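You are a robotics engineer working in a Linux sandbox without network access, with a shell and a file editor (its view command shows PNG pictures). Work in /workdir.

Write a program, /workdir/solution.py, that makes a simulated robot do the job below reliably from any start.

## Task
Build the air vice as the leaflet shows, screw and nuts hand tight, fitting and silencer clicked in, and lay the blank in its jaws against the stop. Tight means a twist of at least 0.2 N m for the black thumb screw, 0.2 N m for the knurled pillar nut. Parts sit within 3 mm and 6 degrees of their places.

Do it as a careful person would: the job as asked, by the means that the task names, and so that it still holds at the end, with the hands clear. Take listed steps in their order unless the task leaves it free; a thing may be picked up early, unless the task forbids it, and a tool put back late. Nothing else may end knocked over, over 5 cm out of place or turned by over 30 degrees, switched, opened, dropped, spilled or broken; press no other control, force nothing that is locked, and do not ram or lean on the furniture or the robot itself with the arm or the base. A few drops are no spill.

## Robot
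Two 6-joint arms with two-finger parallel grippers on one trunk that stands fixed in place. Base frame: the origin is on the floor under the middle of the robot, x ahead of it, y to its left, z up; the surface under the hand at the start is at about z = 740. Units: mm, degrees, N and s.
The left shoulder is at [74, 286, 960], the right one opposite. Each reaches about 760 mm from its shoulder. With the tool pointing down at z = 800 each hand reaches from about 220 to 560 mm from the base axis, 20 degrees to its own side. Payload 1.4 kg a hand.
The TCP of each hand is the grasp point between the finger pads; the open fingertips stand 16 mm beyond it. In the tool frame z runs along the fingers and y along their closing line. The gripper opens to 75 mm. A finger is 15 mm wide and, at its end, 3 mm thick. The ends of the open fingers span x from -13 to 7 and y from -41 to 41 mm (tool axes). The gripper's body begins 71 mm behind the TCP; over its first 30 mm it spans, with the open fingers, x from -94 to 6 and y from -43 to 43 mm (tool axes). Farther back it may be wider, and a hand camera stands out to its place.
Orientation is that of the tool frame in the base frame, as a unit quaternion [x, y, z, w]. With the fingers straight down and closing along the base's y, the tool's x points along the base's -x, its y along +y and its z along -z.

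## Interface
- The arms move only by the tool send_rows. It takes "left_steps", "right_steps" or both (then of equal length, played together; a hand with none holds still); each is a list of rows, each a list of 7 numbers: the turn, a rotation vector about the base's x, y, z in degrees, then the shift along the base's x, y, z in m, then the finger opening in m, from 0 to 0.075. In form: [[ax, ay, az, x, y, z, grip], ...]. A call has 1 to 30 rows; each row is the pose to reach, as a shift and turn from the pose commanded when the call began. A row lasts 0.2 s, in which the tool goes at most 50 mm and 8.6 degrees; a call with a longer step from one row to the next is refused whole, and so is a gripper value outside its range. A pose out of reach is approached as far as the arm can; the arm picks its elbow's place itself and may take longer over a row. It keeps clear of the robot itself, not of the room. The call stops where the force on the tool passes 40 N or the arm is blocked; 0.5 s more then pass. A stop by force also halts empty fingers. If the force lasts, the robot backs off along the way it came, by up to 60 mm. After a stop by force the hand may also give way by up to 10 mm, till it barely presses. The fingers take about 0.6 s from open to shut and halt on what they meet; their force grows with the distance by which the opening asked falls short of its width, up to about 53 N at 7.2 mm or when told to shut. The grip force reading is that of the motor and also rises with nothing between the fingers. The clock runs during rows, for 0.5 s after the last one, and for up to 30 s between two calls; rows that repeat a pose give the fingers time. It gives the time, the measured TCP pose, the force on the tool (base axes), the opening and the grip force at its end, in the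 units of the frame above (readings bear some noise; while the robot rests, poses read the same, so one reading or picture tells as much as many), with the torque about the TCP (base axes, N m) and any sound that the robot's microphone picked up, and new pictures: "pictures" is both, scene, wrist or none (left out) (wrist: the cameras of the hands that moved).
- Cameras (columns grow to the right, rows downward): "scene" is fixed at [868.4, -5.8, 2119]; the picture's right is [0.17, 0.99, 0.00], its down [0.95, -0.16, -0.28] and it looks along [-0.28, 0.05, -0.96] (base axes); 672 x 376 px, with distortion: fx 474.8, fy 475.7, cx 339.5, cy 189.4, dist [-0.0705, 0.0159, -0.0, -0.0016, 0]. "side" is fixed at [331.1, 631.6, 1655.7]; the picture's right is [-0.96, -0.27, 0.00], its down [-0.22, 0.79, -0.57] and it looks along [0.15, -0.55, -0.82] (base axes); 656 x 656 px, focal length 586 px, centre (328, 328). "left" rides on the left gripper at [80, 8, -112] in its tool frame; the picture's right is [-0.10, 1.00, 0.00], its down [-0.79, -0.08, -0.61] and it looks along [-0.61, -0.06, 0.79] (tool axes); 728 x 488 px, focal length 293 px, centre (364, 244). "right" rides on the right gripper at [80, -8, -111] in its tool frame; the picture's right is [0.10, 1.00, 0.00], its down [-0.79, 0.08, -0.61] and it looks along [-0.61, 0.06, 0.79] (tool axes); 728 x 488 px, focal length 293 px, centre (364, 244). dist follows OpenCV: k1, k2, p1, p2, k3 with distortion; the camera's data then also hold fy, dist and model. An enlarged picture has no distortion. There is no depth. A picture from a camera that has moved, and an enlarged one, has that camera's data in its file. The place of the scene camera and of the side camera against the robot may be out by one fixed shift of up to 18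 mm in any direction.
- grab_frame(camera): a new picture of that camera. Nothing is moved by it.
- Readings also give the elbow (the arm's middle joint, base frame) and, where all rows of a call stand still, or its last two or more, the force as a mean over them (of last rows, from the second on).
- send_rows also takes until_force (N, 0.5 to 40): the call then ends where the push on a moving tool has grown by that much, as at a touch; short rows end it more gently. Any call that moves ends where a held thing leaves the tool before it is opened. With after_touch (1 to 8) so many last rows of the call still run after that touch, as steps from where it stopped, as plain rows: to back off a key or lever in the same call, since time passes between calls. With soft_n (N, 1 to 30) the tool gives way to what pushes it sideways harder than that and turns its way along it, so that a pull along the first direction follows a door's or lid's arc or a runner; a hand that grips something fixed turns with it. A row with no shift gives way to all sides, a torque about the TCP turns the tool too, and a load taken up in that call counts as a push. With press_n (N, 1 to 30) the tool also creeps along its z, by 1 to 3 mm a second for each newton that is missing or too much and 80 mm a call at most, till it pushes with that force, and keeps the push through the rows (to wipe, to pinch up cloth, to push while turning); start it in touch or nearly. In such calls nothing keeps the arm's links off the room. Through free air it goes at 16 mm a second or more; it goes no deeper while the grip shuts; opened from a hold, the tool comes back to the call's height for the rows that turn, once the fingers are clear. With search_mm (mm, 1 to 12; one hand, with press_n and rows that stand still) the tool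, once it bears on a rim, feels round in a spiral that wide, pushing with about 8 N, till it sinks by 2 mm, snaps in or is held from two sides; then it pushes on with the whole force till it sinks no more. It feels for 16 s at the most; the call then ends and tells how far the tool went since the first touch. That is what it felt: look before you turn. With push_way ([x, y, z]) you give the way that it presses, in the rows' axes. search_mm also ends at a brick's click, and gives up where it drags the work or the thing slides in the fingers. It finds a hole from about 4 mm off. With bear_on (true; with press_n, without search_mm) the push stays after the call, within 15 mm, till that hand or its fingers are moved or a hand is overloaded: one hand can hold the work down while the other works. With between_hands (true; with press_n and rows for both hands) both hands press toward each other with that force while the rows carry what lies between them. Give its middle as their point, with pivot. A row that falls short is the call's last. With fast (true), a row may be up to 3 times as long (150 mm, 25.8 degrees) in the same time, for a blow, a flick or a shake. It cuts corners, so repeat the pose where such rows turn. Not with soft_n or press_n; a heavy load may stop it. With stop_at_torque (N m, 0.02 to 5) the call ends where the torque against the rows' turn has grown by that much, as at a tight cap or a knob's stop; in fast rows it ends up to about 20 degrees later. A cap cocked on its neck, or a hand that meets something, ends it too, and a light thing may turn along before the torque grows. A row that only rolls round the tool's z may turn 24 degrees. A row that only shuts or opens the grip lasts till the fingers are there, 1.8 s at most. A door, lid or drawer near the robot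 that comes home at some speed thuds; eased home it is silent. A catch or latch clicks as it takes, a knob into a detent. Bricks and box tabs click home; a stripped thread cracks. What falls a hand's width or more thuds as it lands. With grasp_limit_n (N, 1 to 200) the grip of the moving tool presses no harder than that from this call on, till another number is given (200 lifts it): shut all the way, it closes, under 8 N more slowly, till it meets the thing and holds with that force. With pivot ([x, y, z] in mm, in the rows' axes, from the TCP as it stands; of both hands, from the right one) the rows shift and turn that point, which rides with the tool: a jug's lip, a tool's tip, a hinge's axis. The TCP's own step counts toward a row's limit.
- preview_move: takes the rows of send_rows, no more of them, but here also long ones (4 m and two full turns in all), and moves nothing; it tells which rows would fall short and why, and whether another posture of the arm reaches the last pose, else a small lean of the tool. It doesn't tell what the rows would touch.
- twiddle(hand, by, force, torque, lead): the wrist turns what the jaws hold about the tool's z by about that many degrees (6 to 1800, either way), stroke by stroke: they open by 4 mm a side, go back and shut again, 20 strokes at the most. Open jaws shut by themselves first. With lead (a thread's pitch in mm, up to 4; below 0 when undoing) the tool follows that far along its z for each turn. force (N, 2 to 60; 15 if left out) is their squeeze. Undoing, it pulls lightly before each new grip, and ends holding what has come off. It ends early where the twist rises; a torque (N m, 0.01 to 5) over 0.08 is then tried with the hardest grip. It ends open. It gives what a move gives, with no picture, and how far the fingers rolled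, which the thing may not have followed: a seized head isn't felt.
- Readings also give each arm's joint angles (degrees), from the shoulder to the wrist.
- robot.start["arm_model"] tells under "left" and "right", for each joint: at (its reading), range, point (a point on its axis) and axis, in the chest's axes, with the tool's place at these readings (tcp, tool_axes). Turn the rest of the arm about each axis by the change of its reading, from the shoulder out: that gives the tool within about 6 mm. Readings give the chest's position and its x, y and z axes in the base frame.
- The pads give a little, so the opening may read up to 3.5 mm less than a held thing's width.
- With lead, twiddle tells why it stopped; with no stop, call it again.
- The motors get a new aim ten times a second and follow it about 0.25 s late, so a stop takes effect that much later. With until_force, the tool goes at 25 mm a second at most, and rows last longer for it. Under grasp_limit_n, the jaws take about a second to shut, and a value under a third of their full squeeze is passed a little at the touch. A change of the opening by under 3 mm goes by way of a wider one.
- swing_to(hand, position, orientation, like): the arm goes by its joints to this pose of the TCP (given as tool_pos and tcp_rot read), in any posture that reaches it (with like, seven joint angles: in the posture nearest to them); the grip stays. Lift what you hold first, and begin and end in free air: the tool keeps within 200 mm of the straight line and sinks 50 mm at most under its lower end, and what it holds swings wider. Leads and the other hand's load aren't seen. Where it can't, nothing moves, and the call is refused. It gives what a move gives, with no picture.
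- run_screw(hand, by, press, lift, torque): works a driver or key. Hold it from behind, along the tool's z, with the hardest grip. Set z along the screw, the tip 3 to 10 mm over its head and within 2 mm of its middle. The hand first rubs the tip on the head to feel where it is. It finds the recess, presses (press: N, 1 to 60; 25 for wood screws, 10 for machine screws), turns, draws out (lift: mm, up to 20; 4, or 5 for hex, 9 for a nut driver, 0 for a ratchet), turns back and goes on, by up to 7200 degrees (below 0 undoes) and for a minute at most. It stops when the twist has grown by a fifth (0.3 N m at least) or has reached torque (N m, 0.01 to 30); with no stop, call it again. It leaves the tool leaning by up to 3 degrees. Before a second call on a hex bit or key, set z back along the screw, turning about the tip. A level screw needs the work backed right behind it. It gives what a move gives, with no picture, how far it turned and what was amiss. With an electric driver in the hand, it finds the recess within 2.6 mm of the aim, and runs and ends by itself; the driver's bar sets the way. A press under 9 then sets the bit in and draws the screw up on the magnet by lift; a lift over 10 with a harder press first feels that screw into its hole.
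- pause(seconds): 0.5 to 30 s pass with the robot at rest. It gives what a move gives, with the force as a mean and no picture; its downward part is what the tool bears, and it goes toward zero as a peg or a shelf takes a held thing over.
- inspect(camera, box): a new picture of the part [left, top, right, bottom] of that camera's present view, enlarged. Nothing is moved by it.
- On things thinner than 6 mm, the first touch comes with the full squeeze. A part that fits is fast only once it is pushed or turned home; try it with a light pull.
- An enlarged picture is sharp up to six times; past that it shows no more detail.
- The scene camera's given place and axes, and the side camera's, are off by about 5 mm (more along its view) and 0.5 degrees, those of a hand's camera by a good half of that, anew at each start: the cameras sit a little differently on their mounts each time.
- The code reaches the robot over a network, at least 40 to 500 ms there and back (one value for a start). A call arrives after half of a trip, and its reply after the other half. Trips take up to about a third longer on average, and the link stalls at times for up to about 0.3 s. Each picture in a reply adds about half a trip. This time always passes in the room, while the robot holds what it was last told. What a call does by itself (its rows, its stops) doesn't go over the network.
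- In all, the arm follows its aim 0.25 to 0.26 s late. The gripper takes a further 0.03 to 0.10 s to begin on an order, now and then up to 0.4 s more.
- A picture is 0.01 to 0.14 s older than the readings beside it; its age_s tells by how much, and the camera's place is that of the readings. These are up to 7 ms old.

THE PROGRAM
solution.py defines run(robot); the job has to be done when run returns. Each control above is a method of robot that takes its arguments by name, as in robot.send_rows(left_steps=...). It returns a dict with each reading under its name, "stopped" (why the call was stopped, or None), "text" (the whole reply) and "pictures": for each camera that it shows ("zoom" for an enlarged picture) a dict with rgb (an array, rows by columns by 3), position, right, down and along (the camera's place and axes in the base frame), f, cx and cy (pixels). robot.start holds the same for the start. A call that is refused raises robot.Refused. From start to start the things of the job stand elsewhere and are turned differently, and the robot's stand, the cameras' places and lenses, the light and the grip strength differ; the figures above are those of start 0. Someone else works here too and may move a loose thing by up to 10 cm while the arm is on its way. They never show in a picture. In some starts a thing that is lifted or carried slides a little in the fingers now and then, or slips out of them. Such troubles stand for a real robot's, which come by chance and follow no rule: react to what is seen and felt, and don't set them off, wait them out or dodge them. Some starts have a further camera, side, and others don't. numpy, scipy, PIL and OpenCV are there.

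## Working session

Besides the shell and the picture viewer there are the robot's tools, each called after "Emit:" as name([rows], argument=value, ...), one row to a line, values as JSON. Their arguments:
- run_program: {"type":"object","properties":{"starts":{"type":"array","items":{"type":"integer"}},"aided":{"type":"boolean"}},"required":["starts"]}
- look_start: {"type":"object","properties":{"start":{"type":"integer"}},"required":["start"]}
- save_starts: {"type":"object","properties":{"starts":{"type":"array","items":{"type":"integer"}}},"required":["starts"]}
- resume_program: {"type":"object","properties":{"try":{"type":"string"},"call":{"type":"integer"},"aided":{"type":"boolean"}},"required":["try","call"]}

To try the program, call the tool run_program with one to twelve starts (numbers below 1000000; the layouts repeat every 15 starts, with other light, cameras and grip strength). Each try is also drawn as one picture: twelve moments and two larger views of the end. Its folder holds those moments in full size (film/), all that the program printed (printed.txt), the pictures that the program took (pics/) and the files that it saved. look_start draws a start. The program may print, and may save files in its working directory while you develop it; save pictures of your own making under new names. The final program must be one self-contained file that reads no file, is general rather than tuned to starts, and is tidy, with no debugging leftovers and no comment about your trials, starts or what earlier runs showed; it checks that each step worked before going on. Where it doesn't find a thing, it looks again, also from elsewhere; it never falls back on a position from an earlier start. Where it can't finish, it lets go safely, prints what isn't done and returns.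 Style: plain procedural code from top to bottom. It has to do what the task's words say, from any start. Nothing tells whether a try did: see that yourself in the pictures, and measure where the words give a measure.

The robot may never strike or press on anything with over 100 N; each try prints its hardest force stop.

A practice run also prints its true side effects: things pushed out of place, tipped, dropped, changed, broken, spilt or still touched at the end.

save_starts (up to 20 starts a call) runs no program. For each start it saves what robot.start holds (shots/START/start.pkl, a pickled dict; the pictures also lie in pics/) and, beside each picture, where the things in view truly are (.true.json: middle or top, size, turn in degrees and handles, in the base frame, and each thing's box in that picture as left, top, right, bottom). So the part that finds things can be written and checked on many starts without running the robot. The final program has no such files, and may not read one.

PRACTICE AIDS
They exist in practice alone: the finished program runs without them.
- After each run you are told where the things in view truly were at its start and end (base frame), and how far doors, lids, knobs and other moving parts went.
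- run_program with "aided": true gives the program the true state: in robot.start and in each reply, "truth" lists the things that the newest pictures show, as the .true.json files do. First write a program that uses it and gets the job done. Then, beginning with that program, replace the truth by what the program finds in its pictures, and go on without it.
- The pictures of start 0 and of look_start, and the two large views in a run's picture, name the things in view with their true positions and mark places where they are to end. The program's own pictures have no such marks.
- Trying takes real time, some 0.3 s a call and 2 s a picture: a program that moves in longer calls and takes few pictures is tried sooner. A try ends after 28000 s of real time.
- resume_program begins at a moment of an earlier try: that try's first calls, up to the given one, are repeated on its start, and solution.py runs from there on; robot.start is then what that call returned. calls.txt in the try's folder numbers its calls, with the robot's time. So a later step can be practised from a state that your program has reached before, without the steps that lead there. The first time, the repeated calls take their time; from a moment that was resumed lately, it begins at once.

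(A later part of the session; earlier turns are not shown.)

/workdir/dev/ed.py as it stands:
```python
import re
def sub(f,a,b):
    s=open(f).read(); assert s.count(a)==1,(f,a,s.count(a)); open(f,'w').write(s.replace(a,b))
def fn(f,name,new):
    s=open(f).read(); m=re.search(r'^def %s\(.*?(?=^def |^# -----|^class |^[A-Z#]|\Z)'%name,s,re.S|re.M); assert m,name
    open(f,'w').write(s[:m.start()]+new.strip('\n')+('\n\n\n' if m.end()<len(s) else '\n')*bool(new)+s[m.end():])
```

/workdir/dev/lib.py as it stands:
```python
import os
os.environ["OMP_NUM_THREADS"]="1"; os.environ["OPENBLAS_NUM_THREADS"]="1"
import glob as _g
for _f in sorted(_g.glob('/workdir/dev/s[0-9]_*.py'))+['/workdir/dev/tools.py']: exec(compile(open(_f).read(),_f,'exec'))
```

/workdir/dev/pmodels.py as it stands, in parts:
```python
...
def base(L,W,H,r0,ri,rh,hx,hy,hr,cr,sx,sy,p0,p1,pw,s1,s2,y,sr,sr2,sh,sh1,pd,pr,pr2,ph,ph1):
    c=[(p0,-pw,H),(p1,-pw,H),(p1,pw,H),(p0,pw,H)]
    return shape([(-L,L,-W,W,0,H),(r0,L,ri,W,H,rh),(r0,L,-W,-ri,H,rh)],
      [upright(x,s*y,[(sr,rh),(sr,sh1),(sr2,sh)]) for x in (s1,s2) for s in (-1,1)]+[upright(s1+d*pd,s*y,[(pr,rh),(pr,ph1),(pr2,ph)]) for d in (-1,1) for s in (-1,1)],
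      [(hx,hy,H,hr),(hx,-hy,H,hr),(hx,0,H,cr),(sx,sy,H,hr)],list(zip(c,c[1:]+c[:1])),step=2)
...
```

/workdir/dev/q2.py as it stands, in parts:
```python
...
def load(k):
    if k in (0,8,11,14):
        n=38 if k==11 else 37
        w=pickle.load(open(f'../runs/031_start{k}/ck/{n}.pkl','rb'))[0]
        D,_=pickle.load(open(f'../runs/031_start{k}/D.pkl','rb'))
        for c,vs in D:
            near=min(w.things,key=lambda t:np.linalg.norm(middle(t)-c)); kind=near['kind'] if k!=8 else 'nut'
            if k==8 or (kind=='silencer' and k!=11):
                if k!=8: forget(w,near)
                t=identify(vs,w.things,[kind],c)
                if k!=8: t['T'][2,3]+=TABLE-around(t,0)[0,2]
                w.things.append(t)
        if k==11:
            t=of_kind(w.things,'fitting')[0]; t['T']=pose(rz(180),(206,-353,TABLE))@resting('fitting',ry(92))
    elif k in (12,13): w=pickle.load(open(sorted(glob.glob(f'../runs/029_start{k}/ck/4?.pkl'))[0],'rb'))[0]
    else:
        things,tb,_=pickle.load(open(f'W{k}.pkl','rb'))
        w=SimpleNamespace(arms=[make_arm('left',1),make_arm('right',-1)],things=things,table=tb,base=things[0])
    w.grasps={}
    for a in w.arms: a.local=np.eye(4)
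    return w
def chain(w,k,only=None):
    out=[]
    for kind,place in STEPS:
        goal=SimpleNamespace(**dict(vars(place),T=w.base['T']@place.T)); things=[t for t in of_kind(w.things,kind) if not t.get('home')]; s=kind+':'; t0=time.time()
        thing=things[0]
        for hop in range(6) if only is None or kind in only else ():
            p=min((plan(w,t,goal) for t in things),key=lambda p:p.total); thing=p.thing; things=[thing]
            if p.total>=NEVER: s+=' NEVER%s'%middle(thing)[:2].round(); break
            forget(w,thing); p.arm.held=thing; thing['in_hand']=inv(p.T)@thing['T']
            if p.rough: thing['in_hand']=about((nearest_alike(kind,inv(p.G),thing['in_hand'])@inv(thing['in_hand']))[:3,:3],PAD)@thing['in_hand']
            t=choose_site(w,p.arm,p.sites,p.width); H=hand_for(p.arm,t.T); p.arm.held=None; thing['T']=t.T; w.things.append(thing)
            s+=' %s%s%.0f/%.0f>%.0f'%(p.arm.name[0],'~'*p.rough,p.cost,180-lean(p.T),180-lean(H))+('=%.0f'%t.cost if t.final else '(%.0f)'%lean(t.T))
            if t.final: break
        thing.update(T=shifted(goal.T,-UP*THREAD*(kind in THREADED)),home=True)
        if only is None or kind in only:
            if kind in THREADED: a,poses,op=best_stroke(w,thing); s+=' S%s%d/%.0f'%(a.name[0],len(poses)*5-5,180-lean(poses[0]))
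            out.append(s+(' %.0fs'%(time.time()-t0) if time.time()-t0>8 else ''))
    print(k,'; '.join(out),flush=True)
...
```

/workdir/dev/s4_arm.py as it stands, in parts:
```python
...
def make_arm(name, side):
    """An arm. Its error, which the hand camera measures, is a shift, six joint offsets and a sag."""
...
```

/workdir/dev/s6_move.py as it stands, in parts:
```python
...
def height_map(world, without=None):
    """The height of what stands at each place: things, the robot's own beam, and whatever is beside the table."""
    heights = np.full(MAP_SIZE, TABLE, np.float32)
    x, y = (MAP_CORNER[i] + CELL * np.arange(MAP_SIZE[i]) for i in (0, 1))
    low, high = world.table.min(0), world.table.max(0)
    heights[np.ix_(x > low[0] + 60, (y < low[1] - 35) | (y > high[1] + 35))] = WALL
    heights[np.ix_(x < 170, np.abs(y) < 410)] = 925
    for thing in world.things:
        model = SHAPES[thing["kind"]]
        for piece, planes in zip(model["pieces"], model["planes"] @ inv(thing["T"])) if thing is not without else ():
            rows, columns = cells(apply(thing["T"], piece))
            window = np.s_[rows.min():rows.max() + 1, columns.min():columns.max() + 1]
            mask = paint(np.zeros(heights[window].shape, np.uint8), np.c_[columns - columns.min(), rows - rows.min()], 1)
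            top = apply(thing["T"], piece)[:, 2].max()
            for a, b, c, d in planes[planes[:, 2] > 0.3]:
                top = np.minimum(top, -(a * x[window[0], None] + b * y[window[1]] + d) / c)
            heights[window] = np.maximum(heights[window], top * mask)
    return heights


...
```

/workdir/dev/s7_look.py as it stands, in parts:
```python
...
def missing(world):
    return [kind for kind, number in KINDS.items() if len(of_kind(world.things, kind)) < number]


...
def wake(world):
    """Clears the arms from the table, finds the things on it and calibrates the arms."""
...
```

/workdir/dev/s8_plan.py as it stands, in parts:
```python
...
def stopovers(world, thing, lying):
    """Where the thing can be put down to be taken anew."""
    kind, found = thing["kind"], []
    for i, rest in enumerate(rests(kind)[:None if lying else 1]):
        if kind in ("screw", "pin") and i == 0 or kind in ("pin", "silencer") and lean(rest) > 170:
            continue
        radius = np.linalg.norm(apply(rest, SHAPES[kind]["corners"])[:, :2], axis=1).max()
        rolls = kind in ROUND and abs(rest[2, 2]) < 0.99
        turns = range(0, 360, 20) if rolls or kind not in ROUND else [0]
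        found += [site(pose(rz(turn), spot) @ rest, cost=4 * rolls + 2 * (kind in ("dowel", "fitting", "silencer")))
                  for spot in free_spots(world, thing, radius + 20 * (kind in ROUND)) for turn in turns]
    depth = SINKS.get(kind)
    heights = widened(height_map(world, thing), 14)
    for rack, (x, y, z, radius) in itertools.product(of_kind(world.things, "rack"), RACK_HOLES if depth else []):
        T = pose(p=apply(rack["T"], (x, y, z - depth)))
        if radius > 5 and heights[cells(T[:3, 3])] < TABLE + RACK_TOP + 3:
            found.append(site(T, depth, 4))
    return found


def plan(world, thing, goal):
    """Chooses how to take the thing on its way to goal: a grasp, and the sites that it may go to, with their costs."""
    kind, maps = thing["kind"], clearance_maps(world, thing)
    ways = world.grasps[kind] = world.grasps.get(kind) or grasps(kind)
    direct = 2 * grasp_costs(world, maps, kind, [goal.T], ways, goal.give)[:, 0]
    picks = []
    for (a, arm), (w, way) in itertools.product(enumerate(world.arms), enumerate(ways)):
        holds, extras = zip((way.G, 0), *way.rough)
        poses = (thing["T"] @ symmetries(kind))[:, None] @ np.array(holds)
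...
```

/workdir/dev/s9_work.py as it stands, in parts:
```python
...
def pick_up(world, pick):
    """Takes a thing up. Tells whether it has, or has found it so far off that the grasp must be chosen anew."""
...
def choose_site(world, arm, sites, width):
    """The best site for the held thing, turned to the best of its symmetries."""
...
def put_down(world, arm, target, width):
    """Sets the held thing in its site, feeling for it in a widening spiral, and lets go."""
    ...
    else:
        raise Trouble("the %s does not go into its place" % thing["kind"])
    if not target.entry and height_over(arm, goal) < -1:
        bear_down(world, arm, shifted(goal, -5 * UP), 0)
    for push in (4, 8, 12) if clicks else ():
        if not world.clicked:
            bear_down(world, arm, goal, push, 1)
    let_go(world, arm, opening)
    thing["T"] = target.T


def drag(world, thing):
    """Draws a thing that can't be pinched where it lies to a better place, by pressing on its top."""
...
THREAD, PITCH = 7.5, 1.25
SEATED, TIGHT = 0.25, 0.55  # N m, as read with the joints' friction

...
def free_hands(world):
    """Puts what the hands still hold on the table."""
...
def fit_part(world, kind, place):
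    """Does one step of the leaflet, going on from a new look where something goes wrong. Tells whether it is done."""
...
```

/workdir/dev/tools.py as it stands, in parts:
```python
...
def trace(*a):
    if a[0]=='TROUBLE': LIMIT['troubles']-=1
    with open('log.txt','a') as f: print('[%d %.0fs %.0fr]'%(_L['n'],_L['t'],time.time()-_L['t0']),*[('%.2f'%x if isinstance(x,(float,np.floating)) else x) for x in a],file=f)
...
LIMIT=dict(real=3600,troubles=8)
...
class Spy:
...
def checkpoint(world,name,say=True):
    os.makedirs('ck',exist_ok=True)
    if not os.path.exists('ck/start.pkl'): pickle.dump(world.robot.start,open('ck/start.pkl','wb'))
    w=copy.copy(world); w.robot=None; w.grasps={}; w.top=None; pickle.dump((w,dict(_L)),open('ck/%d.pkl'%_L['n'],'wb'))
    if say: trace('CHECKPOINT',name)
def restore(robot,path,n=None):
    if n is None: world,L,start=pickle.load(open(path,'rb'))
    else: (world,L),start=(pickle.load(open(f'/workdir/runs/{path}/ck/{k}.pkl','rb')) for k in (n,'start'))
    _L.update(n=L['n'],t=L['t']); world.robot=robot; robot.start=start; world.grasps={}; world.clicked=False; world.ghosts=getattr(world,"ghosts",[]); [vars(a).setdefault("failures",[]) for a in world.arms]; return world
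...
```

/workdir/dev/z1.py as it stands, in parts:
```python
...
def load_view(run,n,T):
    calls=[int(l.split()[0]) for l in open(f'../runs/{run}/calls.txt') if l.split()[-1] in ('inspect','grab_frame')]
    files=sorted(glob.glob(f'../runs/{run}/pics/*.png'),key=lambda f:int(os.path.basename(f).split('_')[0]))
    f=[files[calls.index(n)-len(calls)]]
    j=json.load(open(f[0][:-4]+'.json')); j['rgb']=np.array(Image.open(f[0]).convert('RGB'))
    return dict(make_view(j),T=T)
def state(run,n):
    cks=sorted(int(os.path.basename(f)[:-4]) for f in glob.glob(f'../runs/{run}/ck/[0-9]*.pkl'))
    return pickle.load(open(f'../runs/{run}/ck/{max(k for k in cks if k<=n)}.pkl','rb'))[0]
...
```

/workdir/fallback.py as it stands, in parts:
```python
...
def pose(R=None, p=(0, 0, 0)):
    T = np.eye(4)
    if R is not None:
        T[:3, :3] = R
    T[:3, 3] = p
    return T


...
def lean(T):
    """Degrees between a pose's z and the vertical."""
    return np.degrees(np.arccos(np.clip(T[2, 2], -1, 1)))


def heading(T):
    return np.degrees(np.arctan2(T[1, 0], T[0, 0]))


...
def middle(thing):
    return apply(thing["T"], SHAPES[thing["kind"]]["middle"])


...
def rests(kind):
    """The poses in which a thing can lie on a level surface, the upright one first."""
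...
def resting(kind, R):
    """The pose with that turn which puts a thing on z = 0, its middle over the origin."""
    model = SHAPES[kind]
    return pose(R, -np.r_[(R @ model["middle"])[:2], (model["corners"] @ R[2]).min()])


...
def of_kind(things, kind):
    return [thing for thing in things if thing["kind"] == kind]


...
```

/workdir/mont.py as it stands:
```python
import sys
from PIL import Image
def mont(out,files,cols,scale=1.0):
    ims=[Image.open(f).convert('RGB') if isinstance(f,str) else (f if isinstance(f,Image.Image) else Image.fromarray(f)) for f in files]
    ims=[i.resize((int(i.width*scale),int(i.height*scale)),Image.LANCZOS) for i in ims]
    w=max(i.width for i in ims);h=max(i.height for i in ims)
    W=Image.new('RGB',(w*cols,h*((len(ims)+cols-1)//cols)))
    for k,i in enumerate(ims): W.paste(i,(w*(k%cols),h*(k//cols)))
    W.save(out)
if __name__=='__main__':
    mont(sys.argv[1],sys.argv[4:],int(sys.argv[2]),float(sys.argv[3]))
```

View /workdir/v/m.png

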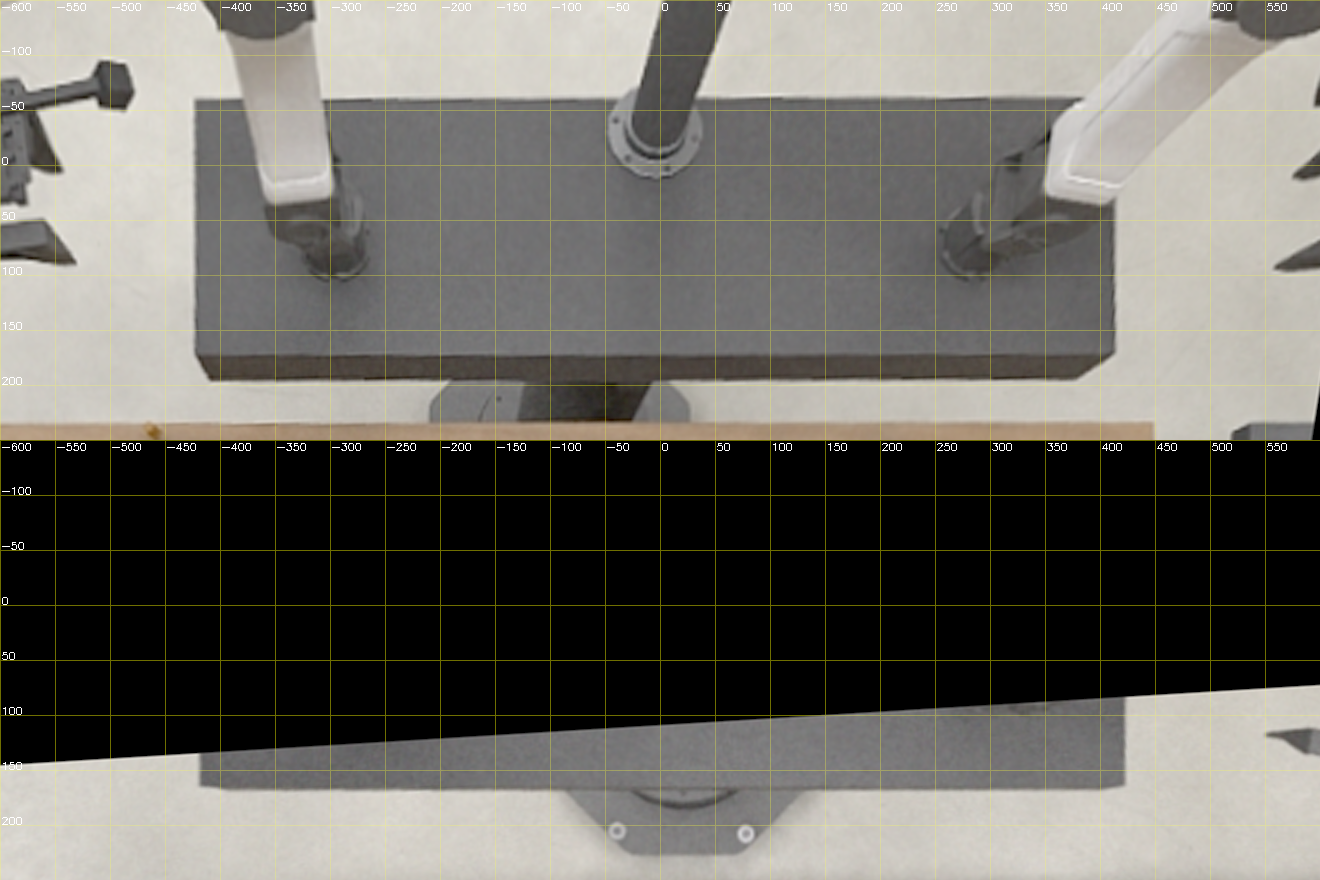

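```bash
cd /workdir/dev
python3 - <<'E'
from ed import *
sub('s6_move.py',"    heights[np.ix_(x < 170, np.abs(y) < 410)] = 925\n","""    origin = np.mean([arm.error[:2] for arm in world.arms], axis=0)
    heights[np.ix_(x - origin[0] < 170, np.abs(y - origin[1]) < 425)] = 910
""")
f='s8_plan.py'
sub(f,'''        turns = range(0, 360, 20) if rolls or kind not in ROUND else [0]
''','''        if rolls and lean(thing["T"]) > 150:
            rest = resting(kind, ry(105))
        turns = range(0, 360, 20) if rolls or kind not in ROUND else [0]
''')
sub(f,'''def plan(world, thing, goal):''','''def settled(kind, T):
    """The pose that a round thing falls into when it is let go at T on the table."""
    rest = min(rests(kind), key=lambda rest: abs(lean(rest) - lean(T)))
    turn = heading(T[:, 2:]) - heading(rest[:, 2:])
    return pose(rz(turn), (*middle(dict(kind=kind, T=T))[:2], TABLE)) @ rest


def plan(world, thing, goal):''')
sub('s9_work.py','''    thing["T"] = target.T
''','''    thing["T"] = settled(thing["kind"], target.T) if thing["kind"] in ROUND and not target.entry else target.T
''')
sub('q2.py',"for a in w.arms: a.local=np.eye(4)","for a in w.arms: a.local=np.eye(4); a.failures=[]")
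sub('q2.py',"thing['T']=t.T; w.things","thing['T']=settled(kind,t.T) if kind in ROUND and not t.entry else t.T; w.things")
E
python3 q2.py 11 nut fitting & python3 q2.py 9 7; wait; cd ..; W=100 dev/G 032_start29 118 142 alight bear height vice bearings
```

```text
11 nut: r0/0>0=-0 Sr220/0 23s; nut: r0/0>0=0 Sr185/10 21s; nut: r0/0>0=0 Sr220/0 17s; nut: l3/50>25(105) r0/48>30=0 Sr220/0 18s; fitting: NEVER[ 206. -353.]
9 dowel: l0/20>20=0; dowel: r0/0>0(0) l0/20>20=0; fixed: l0/10>10=0; screw: r0/0>0(0) l0/20>20=0 Sl210/10; slider: l0/10>10=0; keeper: l2/50>50(0) l1/30>30=2 18s; keeper: l2/50>50=2; cylinder: r~3/40>40(0) r0/50>50=1; nut: l0/30>30=0 Sl100/35 10s; nut: l0/35>35=0 Sl90/50; nut: r0/40>40=1 Sl220/5; nut: r0/30>30=0 Sl190/15; soft: l0/20>20=5; soft: l1/30>30(0) l1/10>10=1; guard: r0/0>0(0) l0/30>30=2; silencer: l0/35>35=0; fitting: l0/30>30=0; pin: l0/35>35=0; blank: r0/30>30(0) l0/20>20=1 8s
7 dowel: l0/5>5=0; dowel: l0/0>0=0; fixed: l0/10>10=0; screw: r0/0>0(0) l0/15>15=0 Sl220/10; slider: l0/10>10=0; keeper: l1/50>50(0) l0/30>30=2 16s; keeper: l~5/40>40(0) l0/20>20=1 10s; cylinder: r0/40>40=0; nut: l0/30>30=0 Sl100/35 9s; nut: l0/35>35=1 Sl85/50; nut: r0/35>35=0 Sl220/5; nut: r0/25>25=0 Sl185/15; soft: l0/20>20=4; soft: l0/40>40=2; guard: l~8/40>40(0) l0/30>30=2; silencer: r0/35>35=0; fitting: r0/30>30=0; pin: l0/35>35=0; blank: r0/19>20(0) l0/20>20=1 8s
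118 peck 0 [-0.3 0.1 14.8] early 0
125 HOME? fixed 0.85 546 [0.36 1.2 -0.1 -0.11 -0.13 -0.05]
125 DONE fixed
125 plan screw left pick 2.21 direct 1.15 0.00 via 1000.00 tilt 64.99 J3 44.11
127 closely screw 0.70 314 [-1.44 -0.84 3.4 -0.04 0.38 -0.07]
129 gripped 25.70 [2.05 0.13 -0.21 -0.21 0.22 0.02]
130 site True 1.15 [522. 269. 759.] gap 9
134 held screw 0.78 280 [-1.1 -0.18 0.54 0.14 -0.47 -0.26]
135 peck 0 [0.9 1.5 34.4] early 0
```

```bash
cd /workdir; ls runs/032_start29/ck | sort -n | awk '$1+0>115 && $1+0<127' | tr '\n' ' '; cat > dev/R <<'E'
#!/bin/bash
# R run call first last : solution.py that resumes steps first..last
cat > /workdir/solution.py <<F
import sys
sys.path.insert(0,'/workdir/dev')
from lib import *
def run(robot):
    LIMIT.update(real=${REAL:-1500},troubles=${TR:-4})
    world=restore(Spy(robot),'$1',$2)
    try:
        $5
        for k in range($3,$4+1): print(k,fit_part(world,*STEPS[k]))
    except Cap: print('CAPPED')
F
E
chmod +x dev/R; dev/R 032_start29 122 2 3
```

```text
118.pkl 119.pkl 120.pkl 121.pkl 122.pkl 126.pkl 
```

Emit:
resume_program(try="032_start29", call=122)

```text
start 29: the program ran to its end; ended at 469 s after 78 calls; force stops 0; side effects: none; picture: runs/035_start29/film.png
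truly, at the start (base frame, mm): short dowel pin middle [438.0, 38.0, 755.0], turned 126.0 degrees; short dowel pin middle [620.0, -306.0, 755.0], turned -58.0 degrees; fixed jaw middle [399.0, 379.0, 756.0], turned -48.0 degrees; sliding jaw middle [497.0, 587.0, 756.0], turned 126.0 degrees; keeper strip middle [699.0, 322.0, 745.0], turned -141.0 degrees; stepped soft jaw middle [523.0, 314.0, 760.0], turned -89.0 degrees; keeper strip middle [632.0, 444.0, 745.0], turned -128.0 degrees; stepped soft jaw middle [526.0, 465.0, 760.0], turned 43.0 degrees; air cylinder middle [617.0, -88.0, 761.0], turned -100.0 degrees; rod guard middle [400.0, 179.0, 758.0], turned 114.0 degrees; orange tipped stop pin middle [400.0, -130.0, 777.0], turned -88.0 degrees; trial blank middle [681.0, -206.0, 750.0], turned 83.0 degrees; black thumb screw middle [411.0, -333.0, 773.0], turned -57.0 degrees; knurled pillar nut middle [471.0, -43.0, 774.0], turned 7.0 degrees; knurled pillar nut middle [455.0, -92.0, 774.0], turned -88.0 degrees; knurled pillar nut middle [456.0, -146.0, 774.0], turned -88.0 degrees
truly, at the end (base frame, mm): short dowel pin middle [561.0, 266.0, 763.0], turned 157.0 degrees; short dowel pin middle [509.0, 266.0, 763.0], turned -70.0 degrees; fixed jaw middle [535.0, 262.0, 778.0], turned -90.0 degrees; sliding jaw middle [497.0, 587.0, 756.0], turned 126.0 degrees; keeper strip middle [699.0, 322.0, 745.0], turned -141.0 degrees; stepped soft jaw middle [523.0, 314.0, 760.0], turned -89.0 degrees; keeper strip middle [632.0, 444.0, 745.0], turned -128.0 degrees; stepped soft jaw middle [526.0, 465.0, 760.0], turned 43.0 degrees; air cylinder middle [617.0, -88.0, 761.0], turned -100.0 degrees; rod guard middle [400.0, 179.0, 758.0], turned 114.0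 degrees; orange tipped stop pin middle [400.0, -130.0, 777.0], turned -88.0 degrees; trial blank middle [681.0, -206.0, 750.0], turned 83.0 degrees; black thumb screw middle [535.0, 266.0, 785.0], turned -39.0 degrees; knurled pillar nut middle [471.0, -43.0, 774.0], turned 7.0 degrees; knurled pillar nut middle [455.0, -92.0, 774.0], turned -88.0 degrees; knurled pillar nut middle [457.0, -146.0, 774.0], turned -88.0 degrees
2 True
3 True
```

```bash
cd /workdir; W=100 dev/G 035_start29 122 300 bear height vice bearings
```

```text
123 alight [0.2 -0.2 0.2 -0.1 -0.1 0.3] J3 50 True
126 HOME? fixed 0.78 525 [-0.12 0.71 0.87 0.45 1.23 0.03]
126 DONE fixed
126 plan screw right pick 0.00 direct 2000.00 0.00 via 4.00 tilt 0.43 J3 96.56
130 alight [0.2 0.7 -0. -0. 0. 0.] J3 92 True
131 closely screw 0.73 220 [-1.8 -0.8 -4.06 -0.41 0.43 0.04]
132 alight [0.7 -0.3 0.6 -0. -0.4 0.] J3 96 False
133 gripped 25.50 [-0.96 -0.41 -0.69 -0.08 -0.45 0.04]
134 site False 4.00 [384. -38. 742.] gap 9
135 alight [0.4 -0.8 -1.4 -0.2 0.1 -0.1] J3 71 True
137 rack 0.96 482 [-1.78 0.09 0.76 0.95 0.02 0.35]
137 held screw 0.84 199 [-0.56 0.02 -0.71 -0.7 0.05 0.]
138 alight [-0.1 -0. -0.4 -0.1 -0.3 0.1] J3 73 False
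138 peck 0 [0.2 0.2 9.6] early 0
141 plan screw left pick 0.00 direct 0.00 0.00 via 1000.00 tilt 0.00 J3 67.78
145 alight [-0.7 0.4 -0.4 0.2 -0.2 0.] J3 62 True
146 closely screw 0.70 170 [-1.79 -0.19 0.83 -0.96 0.37 0.01]
147 alight [0.8 -0.7 0.9 -0.1 0. -0.2] J3 69 False
148 gripped 25.70 [0.85 -1.05 -1.04 0.07 0.09 0.15]
149 site True 0.00 [522. 269. 759.] gap 9
150 alight [-0.9 0. -1.4 0. 0.1 0.] J3 60 True
153 held screw 0.72 233 [0.65 -0.04 -0.78 -0.31 -0.06 0.]
154 alight [1.2 0.6 -0.9 0.1 0.1 -0.] J3 63 False
154 peck 0 [-0.8 1.1 31.6] early 0
162 HOME? screw 0.72 221 [-0.02 0.23 -1.41 -0.17 -0.81 -0.03]
162 stroke left 215 tilt 10.00 44 7.50
163 alight [1.1 -0.6 1.4 -0.1 0.2 0.1] J3 58 True
166 alight [-1.1 -0.3 -0.1 0.1 0.1 -0.2] J3 62 False
167 back [-1.7 0.3 -2.7] 0.02
168 turned 6.75 26.30 [-0.7 -0.8 -3.7] -0.04 [-3.3 0.8 0.1]
169 back [-2.5 0.3 -3.8] 0.01
170 turned 6.01 26.00 [-1.2 -0.7 -4.2] 0.00 [-6.1 0. -0.2]
171 back [0.5 0.1 0.4] 0.05
172 turned 5.26 26.10 [-0.2 -0. -0.2] -0.03 [0.7 -0.3 0.6]
173 back [0.1 0.2 -1.6] 0.03
174 turned 4.51 26.10 [-0.6 -0.3 -2.4] -0.01 [-3.8 0.2 -0.1]
175 back [-1.1 0.2 -0.6] 0.01
176 turned 3.77 26.10 [-0.4 -0.5 -1.1] 0.00 [-0.9 0. 0.7]
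177 back [-2.7 -0.1 -0.6] -0.02
178 turned 3.02 26.30 [-0.4 -1.1 -1.4] 0.01 [-3.5 0. -0.3]
179 back [2. 0.3 0.6] 0.04
180 turned 2.27 26.10 [-0.3 -0.1 -0.4] 0.02 [-8.2 0.8 -0.3]
181 back [1.5 -0.5 1.5] 0.04
182 turned 1.53 26.10 [-0.4 -1.4 0.5] -0.02 [-2.2 1.5 0.4]
183 back [-1.4 0.5 0.8] 0.00
184 turned 0.78 26.10 [-0.7 -0.8 -0.4] 0.05 [-11.4 0.3 -0.6]
185 back [-0.9 1.4 0.2] 0.03
186 turned 0.03 26.10 [-1.2 -1.6 -0.8] 0.00 [-7.5 -0.5 0.1]
187 back [0.6 -1.5 0.2] -0.02
188 turned -0.71 26.10 [-1.1 -2.2 -1.3] 0.19 [2.8 -1.2 1.1]
189 back [-0.7 0.4 -1.] 0.04
190 turned -1.46 26.00 [-1.7 -3.2 -1.2] 0.16 [-8.2 -0.3 0.1]
193 twist 0 0.30 25.70
194 twist 1 0.32 25.70
195 twist 2 0.49 25.70
196 twist 3 0.52 25.70
197 twist 4 0.60 25.70
200 DONE screw
```

```bash
cd /workdir/dev; python3 - <<'E'
from ed import *
sub('s9_work.py',"SEATED, TIGHT = 0.25, 0.55  # N m, as read with the joints' friction","SEATED, TIGHT = 0.13, 0.5  # N m; the second leaves room for the joints' friction in the reading")
E
cat > ../solution.py <<'E'
import sys
sys.path.insert(0,'/workdir/dev')
from lib import *
def run(robot):
    LIMIT.update(real=1500,troubles=6)
    world = SimpleNamespace(robot=Spy(robot), arms=[make_arm("left", 1), make_arm("right", -1)], things=[], ghosts=[], cameras={}, grasps={}, clicked=False)
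    try:
        wake(world); checkpoint(world,'wake'); print('missing',missing(world))
        pickle.dump(pickle.load(open(sorted(glob.glob('ck/[0-9]*.pkl'),key=lambda f:int(f[3:-4]))[-1],'rb'))[0],open('W.pkl','wb'))
        for k in (5,14,18):
            kind,place=STEPS[k]
            for thing in of_kind(world.things,kind):
                goal = SimpleNamespace(**dict(vars(place), T=world.base["T"] @ place.T))
                try:
                    for i in range(5):
                        pick=plan(world,thing,goal)
                        if pick.total>=NEVER: drag(world,thing)
                        elif i==0 and pick.cost<7: break
                        elif pick_up(world,pick):
                            put_down(world,pick.arm,choose_site(world,pick.arm,stopovers(world,thing,False),pick.width),pick.width); print(kind,'ok',i); break
                except Trouble as t: trace('TROUBLE',t); print(t); free_hands(world)
    except Cap: print('CAPPED')
E
```

```text
(no output)
```

Emit:
run_program(starts=[0,3,4,6])

```text
start 0: the program ran to its end; ended at 226 s after 76 calls; force stops 0; side effects: none; picture: runs/036_start0/film.png
truly, at the start (base frame, mm): short dowel pin middle [357.0, 159.0, 755.0], turned -155.0 degrees; short dowel pin middle [409.0, -347.0, 755.0], turned -2.0 degrees; fixed jaw middle [532.0, 367.0, 756.0], turned -94.0 degrees; sliding jaw middle [423.0, 464.0, 756.0], turned 27.0 degrees; keeper strip middle [719.0, 88.0, 745.0], turned -103.0 degrees; stepped soft jaw middle [542.0, 437.0, 760.0], turned 138.0 degrees; keeper strip middle [665.0, 305.0, 745.0], turned 150.0 degrees; stepped soft jaw middle [604.0, 498.0, 760.0], turned 176.0 degrees; air cylinder middle [592.0, -68.0, 761.0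], turned -96.0 degrees; rod guard middle [572.0, -204.0, 758.0], turned -74.0 degrees; orange tipped stop pin middle [407.0, -133.0, 777.0], turned -90.0 degrees; trial blank middle [737.0, -74.0, 750.0], turned 75.0 degrees; black thumb screw middle [546.0, -319.0, 773.0], turned 86.0 degrees; knurled pillar nut middle [463.0, -43.0, 774.0], turned -90.0 degrees; knurled pillar nut middle [463.0, -97.0, 774.0], turned -90.0 degrees; knurled pillar nut middle [463.0, -151.0, 774.0], turned -90.0 degrees
truly, at the end (base frame, mm): short dowel pin middle [357.0, 159.0, 755.0], turned -155.0 degrees; short dowel pin middle [409.0, -347.0, 755.0], turned -2.0 degrees; fixed jaw middle [532.0, 367.0, 756.0], turned -94.0 degrees; sliding jaw middle [423.0, 464.0, 756.0], turned 27.0 degrees; keeper strip middle [719.0, 88.0, 745.0], turned -103.0 degrees; stepped soft jaw middle [542.0, 437.0, 760.0], turned 138.0 degrees; keeper strip middle [665.0, 305.0, 745.0], turned 150.0 degrees; stepped soft jaw middle [604.0, 498.0, 760.0], turned 176.0 degrees; air cylinder middle [592.0, -68.0, 761.0], turned -96.0 degrees; rod guard middle [562.0, -209.0, 758.0], turned -71.0 degrees; orange tipped stop pin middle [407.0, -133.0, 777.0], turned -90.0 degrees; trial blank middle [736.0, -74.0, 750.0], turned 75.0 degrees; black thumb screw middle [546.0, -319.0, 773.0], turned 86.0 degrees; knurled pillar nut middle [463.0, -43.0, 774.0], turned -90.0 degrees; knurled pillar nut middle [463.0, -97.0, 774.0], turned -90.0 degrees; knurled pillar nut middle [463.0, -151.0, 774.0], turned -90.0 degrees
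missing ['spacer', 'silencer']
the keeper is not where it was
the blank is not where it was

start 3: the program ran to its end; ended at 115 s after 45 calls; force stops 0; side effects: none; picture: runs/036_start3/film.png
truly, at the start (base frame, mm): short dowel pin middle [532.0, -175.0, 755.0], turned -56.0 degrees; short dowel pin middle [354.0, -37.0, 755.0], turned 116.0 degrees; fixed jaw middle [409.0, 358.0, 756.0], turned -72.0 degrees; sliding jaw middle [447.0, 444.0, 756.0], turned 93.0 degrees; keeper strip middle [595.0, 374.0, 745.0], turned -93.0 degrees; stepped soft jaw middle [576.0, 478.0, 760.0], turned -55.0 degrees; keeper strip middle [748.0, 539.0, 745.0], turned -7.0 degrees; stepped soft jaw middle [669.0, 547.0, 760.0], turned 45.0 degrees; air cylinder middle [679.0, -104.0, 761.0], turned 123.0 degrees; rod guard middle [544.0, -127.0, 758.0], turned -93.0 degrees; orange tipped stop pin middle [416.0, -133.0, 777.0], turned -88.0 degrees; trial blank middle [710.0, -254.0, 750.0], turned 98.0 degrees; black thumb screw middle [471.0, -296.0, 773.0], turned -8.0 degrees; knurled pillar nut middle [485.0, -40.0, 774.0], turned 21.0 degrees; knurled pillar nut middle [471.0, -96.0, 774.0], turned -88.0 degrees; knurled pillar nut middle [472.0, -150.0, 774.0], turned -88.0 degrees
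truly, at the end (base frame, mm): short dowel pin middle [532.0, -175.0, 755.0], turned -56.0 degrees; short dowel pin middle [354.0, -37.0, 755.0], turned 116.0 degrees; fixed jaw middle [409.0, 358.0, 756.0], turned -72.0 degrees; sliding jaw middle [447.0, 444.0, 756.0], turned 93.0 degrees; keeper strip middle [595.0, 374.0, 745.0], turned -93.0 degrees; stepped soft jaw middle [576.0, 478.0, 760.0], turned -55.0 degrees; keeper strip middle [748.0, 539.0, 745.0], turned -7.0 degrees; stepped soft jaw middle [669.0, 547.0, 760.0], turned 45.0 degrees; air cylinder middle [679.0, -104.0, 761.0], turned 123.0 degrees; rod guard middle [544.0, -127.0, 758.0], turned -93.0 degrees; orange tipped stop pin middle [416.0, -133.0, 777.0], turned -88.0 degrees; trial blank middle [710.0, -254.0, 750.0], turned 98.0 degrees; black thumb screw middle [471.0, -296.0, 773.0], turned -8.0 degrees; knurled pillar nut middle [485.0, -40.0, 774.0], turned 21.0 degrees; knurled pillar nut middle [471.0, -96.0, 774.0], turned -88.0 degrees; knurled pillar nut middle [472.0, -150.0, 774.0], turned -88.0 degrees
missing []
the keeper is not where it was

start 4: the program ran to its end; ended at 197 s after 79 calls; force stops 0; side effects: none; picture: runs/036_start4/film.png
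truly, at the start (base frame, mm): short dowel pin middle [442.0, 180.0, 755.0], turned -12.0 degrees; short dowel pin middle [412.0, -280.0, 755.0], turned 172.0 degrees; fixed jaw middle [452.0, 259.0, 756.0], turned -88.0 degrees; sliding jaw middle [544.0, 388.0, 756.0], turned 28.0 degrees; keeper strip middle [715.0, 261.0, 745.0], turned -96.0 degrees; stepped soft jaw middle [578.0, 296.0, 760.0], turned 76.0 degrees; keeper strip middle [775.0, 366.0, 745.0], turned -97.0 degrees; stepped soft jaw middle [480.0, 537.0, 760.0], turned -108.0 degrees; air cylinder middle [673.0, -136.0, 761.0], turned -62.0 degrees; rod guard middle [753.0, 59.0, 758.0], turned -149.0 degrees; orange tipped stop pin middle [457.0, -183.0, 777.0], turned -90.0 degrees; trial blank middle [651.0, -322.0, 750.0], turned -144.0 degrees; black thumb screw middle [572.0, -314.0, 773.0], turned -153.0 degrees; knurled pillar nut middle [453.0, -96.0, 774.0], turned -46.0 degrees; knurled pillar nut middle [496.0, -155.0, 774.0], turned -90.0 degrees; knurled pillar nut middle [457.0, -224.0, 774.0], turned -147.0 degrees
truly, at the end (base frame, mm): short dowel pin middle [442.0, 180.0, 755.0], turned -12.0 degrees; short dowel pin middle [412.0, -280.0, 755.0], turned 172.0 degrees; fixed jaw middle [452.0, 259.0, 756.0], turned -88.0 degrees; sliding jaw middle [544.0, 388.0, 756.0], turned 28.0 degrees; keeper strip middle [715.0, 261.0, 745.0], turned -96.0 degrees; stepped soft jaw middle [578.0, 296.0, 760.0], turned 76.0 degrees; keeper strip middle [767.0, 365.0, 745.0], turned -97.0 degrees; stepped soft jaw middle [480.0, 537.0, 760.0], turned -108.0 degrees; air cylinder middle [673.0, -136.0, 761.0], turned -62.0 degrees; rod guard middle [457.0, 40.0, 756.0], turned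 -132.0 degrees; orange tipped stop pin middle [457.0, -183.0, 777.0], turned -90.0 degrees; trial blank middle [651.0, -322.0, 750.0], turned -144.0 degrees; black thumb screw middle [572.0, -314.0, 773.0], turned -153.0 degrees; knurled pillar nut middle [453.0, -96.0, 774.0], turned -46.0 degrees; knurled pillar nut middle [496.0, -155.0, 774.0], turned -90.0 degrees; knurled pillar nut middle [457.0, -224.0, 774.0], turned -147.0 degrees
missing []
the keeper is not where it was
the guard is not to be seen in the hand

start 6: the program ran to its end; ended at 133 s after 53 calls; force stops 0; side effects: none; picture: runs/036_start6/film.png
truly, at the start (base frame, mm): short dowel pin middle [693.0, -14.0, 755.0], turned 126.0 degrees; short dowel pin middle [559.0, -388.0, 755.0], turned 71.0 degrees; fixed jaw middle [460.0, 374.0, 756.0], turned 179.0 degrees; sliding jaw middle [393.0, 405.0, 756.0], turned 159.0 degrees; keeper strip middle [661.0, 347.0, 745.0], turned -167.0 degrees; stepped soft jaw middle [587.0, 414.0, 760.0], turned 8.0 degrees; keeper strip middle [388.0, 215.0, 745.0], turned 13.0 degrees; stepped soft jaw middle [478.0, 475.0, 760.0], turned -43.0 degrees; air cylinder middle [582.0, -100.0, 761.0], turned -88.0 degrees; rod guard middle [496.0, -344.0, 758.0], turned 64.0 degrees; orange tipped stop pin middle [407.0, -133.0, 777.0], turned -90.0 degrees; trial blank middle [782.0, -186.0, 750.0], turned -99.0 degrees; black thumb screw middle [564.0, -272.0, 773.0], turned 61.0 degrees; knurled pillar nut middle [463.0, -43.0, 774.0], turned -90.0 degrees; knurled pillar nut middle [463.0, -97.0, 774.0], turned -90.0 degrees; knurled pillar nut middle [463.0, -151.0, 774.0], turned -90.0 degrees
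truly, at the end (base frame, mm): short dowel pin middle [693.0, -14.0, 755.0], turned 126.0 degrees; short dowel pin middle [559.0, -388.0, 755.0], turned 71.0 degrees; fixed jaw middle [460.0, 374.0, 756.0], turned 179.0 degrees; sliding jaw middle [393.0, 405.0, 756.0], turned 159.0 degrees; keeper strip middle [661.0, 347.0, 745.0], turned -167.0 degrees; stepped soft jaw middle [587.0, 414.0, 760.0], turned 8.0 degrees; keeper strip middle [388.0, 215.0, 745.0], turned 13.0 degrees; stepped soft jaw middle [478.0, 475.0, 760.0], turned -43.0 degrees; air cylinder middle [582.0, -100.0, 761.0], turned -88.0 degrees; orange tipped stop pin middle [407.0, -133.0, 777.0], turned -90.0 degrees; trial blank middle [747.0, -197.0, 750.0], turned -102.0 degrees; black thumb screw middle [555.0, -303.0, 750.0], turned -76.0 degrees; knurled pillar nut middle [463.0, -43.0, 774.0], turned -90.0 degrees; knurled pillar nut middle [463.0, -97.0, 774.0], turned -90.0 degrees; knurled pillar nut middle [463.0, -151.0, 774.0], turned -90.0 degrees; knurled pillar nut middle [479.0, -219.0, 774.0], turned 44.0 degrees
missing []
the blank is not where it was
```

```bash
cd /workdir; for k in 0 3 4 6; do echo == $k; W=120 dev/G 036_start$k 35 300 bear height vice bearings CHECK; done; ls runs/036_start*/o | grep closely | tr '\n' ' '
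```

```text
== 0
36 alight [-0.1 0.3 -0.4 0.1 -0.1 0.2] J3 130 True
41 alight [2.2 0.5 0.7 0.1 -0.3 0.] J3 117 True
43 alight [-1.3 0.2 0. 0. 0.1 -0.] J3 145 True
44 examine ['spacer', 'silencer'] [350. -236. 758.] silencer 0.57 [335. -241. 748.] 99.98
45 alight [0.7 1. 0.2 0. -0.1 0.] J3 53 True
47 alight [-1. 0.3 0.3 0.1 0.1 -0.3] J3 57 True
48 examine ['spacer', 'silencer'] [464. -46. 761.] silencer 0.55 [455. -29. 778.] 174.20
49 alight [0.7 -0.6 -0.9 0. -0.2 0.1] J3 67 True
51 alight [-1.7 -0.8 -0.1 0.1 0. -0.3] J3 83 True
52 examine ['spacer', 'silencer'] [474. -121. 798.] silencer 0.51 [452. -133. 804.] 170.84
52 plan keeper left rough pick 4.63 direct 2000.00 1.60 via 6.12 tilt 39.84 J3 58.85
52 drag keeper left 53.73 [-45. 77.94 0.] (array([-13.34, 80.77, 41.13, 11.32, 2.2 , -71.63]), np.float64(13.27160984839
56 alight [-1.2 0.2 -1.6 0.1 0.4 0.1] J3 42 True
57 closely keeper 0.89 290 [3.59 -1.4 -2.19 -0.03 1.12 0.45]
58 alight [1. 0. 2.1 0. 0.1 0.] J3 33 False
59 dragged [-49.77 67.4 -9.11] [0.2 -1.3 2.1]
63 closely keeper 0.13 262 [-2.53 2.62 0.97 -6.14 -3.12 1.24]
64 closely keeper 0.43 133 [28.03 3.78 5.33 3.39 20.92 12.15]
64 TROUBLE the keeper is not where it was
64 plan guard right pick 1.36 direct 3.40 0.46 via 1000.00 tilt 50.03 J3 115.08
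64 drag blank right 57.32 [-45. -77.94 0.] (array([13.23, 74.96, 52.6 , -1.2 , -7.31, 97.53]), np.float64(17.47237962846
68 alight [-0.4 -0. -1. -0.1 0.3 0.] J3 53 True
69 closely blank 0.86 215 [1.05 -0.99 -4.96 0.15 -2.16 -0.33]
70 alight [0.6 -0.5 1.4 0.2 -0.2 0.1] J3 55 False
71 dragged [-56.37 -71.3 -19.92] [0.8 1.2 1.5]
75 closely blank 0.11 188 [-2.35 -4.8 0.12 -0.08 -0.24 -0.75]
76 closely blank 0.24 122 [-4.15 -29.55 -3.48 0.29 0.25 12.22]
76 TROUBLE the blank is not where it was
== 3
36 alight [0.3 -0.1 0.3 0. 0. 0.2] J3 44 True
38 alight [0. 0.2 0.7 0.1 -0. -0.1] J3 65 True
40 alight [-0.3 0.4 0.4 -0.1 -0.1 0.] J3 40 True
41 plan keeper left pick 0.19 direct 1.60 1.60 via 1000.00 tilt 30.09 J3 77.16
41 drag keeper left 85.90 [-14.1 -5.13 0.] (array([15.86, 87.25, 31.43, 1.75, -3.25, 48.37]), np.float64(4.5659451924479
43 alight [-1.4 0.1 -1. 0.1 0.2 0.] J3 33 True
44 closely keeper 0.33 175 [-0.12 -0.05 27.28 0.41 0.63 0.86]
45 closely keeper 0.31 12 [-6.11 -15.22 -0.1 0. -0. -13.9]
45 TROUBLE the keeper is not where it was
45 plan guard right pick 0.14 direct 2000.00 0.14 via 4.34 tilt 29.94 J3 65.52
45 plan blank right pick 1.39 direct 2002.00 0.12 via 5.54 tilt 49.98 J3 63.96
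== 4
36 alight [0.7 0.2 -1. 0.1 -0.3 -0.2] J3 60 True
38 alight [-1.2 0.5 -0.4 0.1 0.2 0.2] J3 82 True
43 alight [1.6 -1.2 -0.9 -0.3 -0.1 -0.3] J3 82 True
45 alight [-0.4 0.4 -0.6 -0.1 0. 0.] J3 98 True
46 examine ['dowel'] [396. -280. 758.] dowel 0.94 [393. -282. 755.] 179.47
46 plan keeper left rough pick 6.40 direct 2.19 2.19 via 6.88 tilt 39.87 J3 45.92
46 drag keeper left 52.20 [-84.57 -30.78 0.] (array([9.26, 79.01, 52.88, -13.33, 3.92, -68.89]), np.float64(29.156205743
50 alight [0.4 0.7 0.1 0.2 -0. -0.] J3 54 True
51 closely keeper 0.89 300 [0.61 5.64 -0.35 0.83 0.08 0.35]
52 alight [1. 0.5 2. 0.1 -0.2 -0.1] J3 52 False
53 dragged [-88.66 -23.37 -10.41] [1.6 0.2 2.]
57 closely keeper 0.10 282 [-5.03 -0.07 1.29 -0.12 -0.18 0.49]
58 closely keeper 0.17 151 [37.75 9.14 9. -0.31 -0.81 7.77]
58 TROUBLE the keeper is not where it was
58 drag guard left 59.58 [-45. 77.94 0.] (array([-15.18, 79.99, 48.43, -9.85, 4.41, -93.61]), np.float64(21.388180030951
59 alight [-0.1 0.4 0.2 0. 0.3 -0.] J3 49 True
60 closely guard 0.94 385 [2.44 2.15 0.21 -0.2 0.87 0.61]
61 alight [0.5 -0.5 2.4 -0. -0.4 0.1] J3 46 False
62 dragged [-48.73 69. -1.52] [1.5 -2.4 3.8]
66 closely guard 0.93 284 [7.72 -3.28 -0.23 0.02 -0.03 -0.36]
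66 plan guard left rough pick 9.89 direct 8.66 2.47 via 8.06 tilt 49.36 J3 43.24
67 alight [-0.1 -0.2 -0.5 -0.1 0.1 -0.3] J3 40 True
68 closely guard 0.85 512 [-0.63 1.01 0.33 0.07 -0.32 -0.17]
69 alight [0.6 0.5 1.6 0. -0.2 -0.] J3 44 False
70 gripped 59.30 [-1.58 0.15 -0.65 0.04 -0.2 0.05]
71 site False 0.36 [430. 0. 740.] gap 9
72 alight [1.1 0.1 0.7 0.3 -0.2 0.3] J3 89 True
73 held guard 0.34 566 [1.29 1.33 -1.45 1.93 11.72 -0.7]
73 held guard 0.34 567 [-1.46 -4.62 2.13 12.59 1.21 5.15]
73 TROUBLE the guard is not to be seen in the hand
73 site False 0.23 [444. 62. 756.] gap 9
75 alight [1.1 -1. 1.1 -0.1 -0.2 0.2] J3 82 True
76 held guard 0.44 419 [4.38 1.78 -3.73 0.76 5.82 -3.02]
76 held guard 0.46 424 [6.53 -1.73 -2.54 13.5 14.25 7.65]
77 alight [6.8 5.4 15. 2. -3. 1.1] J3 104 False
77 peck 0 [-5.7 5.9 23.7] early 8.44
79 plan blank right rough pick 3.75 direct 2000.00 0.27 via 4.64 tilt 39.96 J3 60.85
== 6
36 alight [0.9 -0.4 1. -0.1 -0.2 -0.2] J3 48 True
38 alight [1. 0.6 0.3 0.1 -0.5 0.] J3 46 True
40 alight [-0. -0.2 -0.4 -0.1 -0.3 -0.] J3 38 True
41 plan keeper left pick 0.40 direct 2000.00 1.60 via 6.12 tilt 40.10 J3 70.90
41 plan keeper left pick 0.00 direct 2000.00 1.60 via 5.77 tilt 0.35 J3 111.35
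41 plan guard right pick 0.36 direct 2.45 0.12 via 1000.00 tilt 49.97 J3 103.85
41 drag blank right 50.59 [-84.57 -30.78 0.] (array([5.23, 74.35, 57.41, -13.89, -30.6 , -94.52]), np.float64(20.4841578
45 alight [-0.3 0.8 -1.5 0.1 0.2 0.1] J3 58 True
46 closely blank 0.87 242 [2.28 -0.74 -2.15 0.18 -0.03 0.19]
47 alight [1.6 -0.7 0.7 -0.1 -0.3 0.2] J3 55 False
48 dragged [-97.62 -29.29 -20.34] [-3. 1.3 3.7]
52 closely blank 0.17 217 [-1.21 1.98 -0.61 0.14 -0.49 -2.26]
53 closely blank 0.14 193 [35.92 16.54 -0.41 -0.13 0.24 21.93]
53 TROUBLE the blank is not where it was
0057_8_closely.jpg 0063_9_closely.jpg 0064_10_closely.jpg 0069_11_closely.jpg 0075_12_closely.jpg 0076_13_closely.jpg 0044_2_closely.jpg 0045_3_closely.jpg 0051_4_closely.jpg 0057_5_closely.jpg 0058_6_closely.jpg 0060_7_closely.jpg 0066_8_closely.jpg 0068_9_closely.jpg 0046_2_closely.jpg 0052_3_closely.jpg 0053_4_closely.jpg 
```

```bash
cd /workdir; python3 mont.py v/m.png 3 0.65 runs/036_start3/o/0044* runs/036_start3/o/0045* runs/036_start4/o/0073_1[01]* runs/036_start0/o/0044*; ls runs/036_start4/o/0073*
```

```text
runs/036_start4/o/0073_10_held.jpg
runs/036_start4/o/0073_11_held.jpg
```

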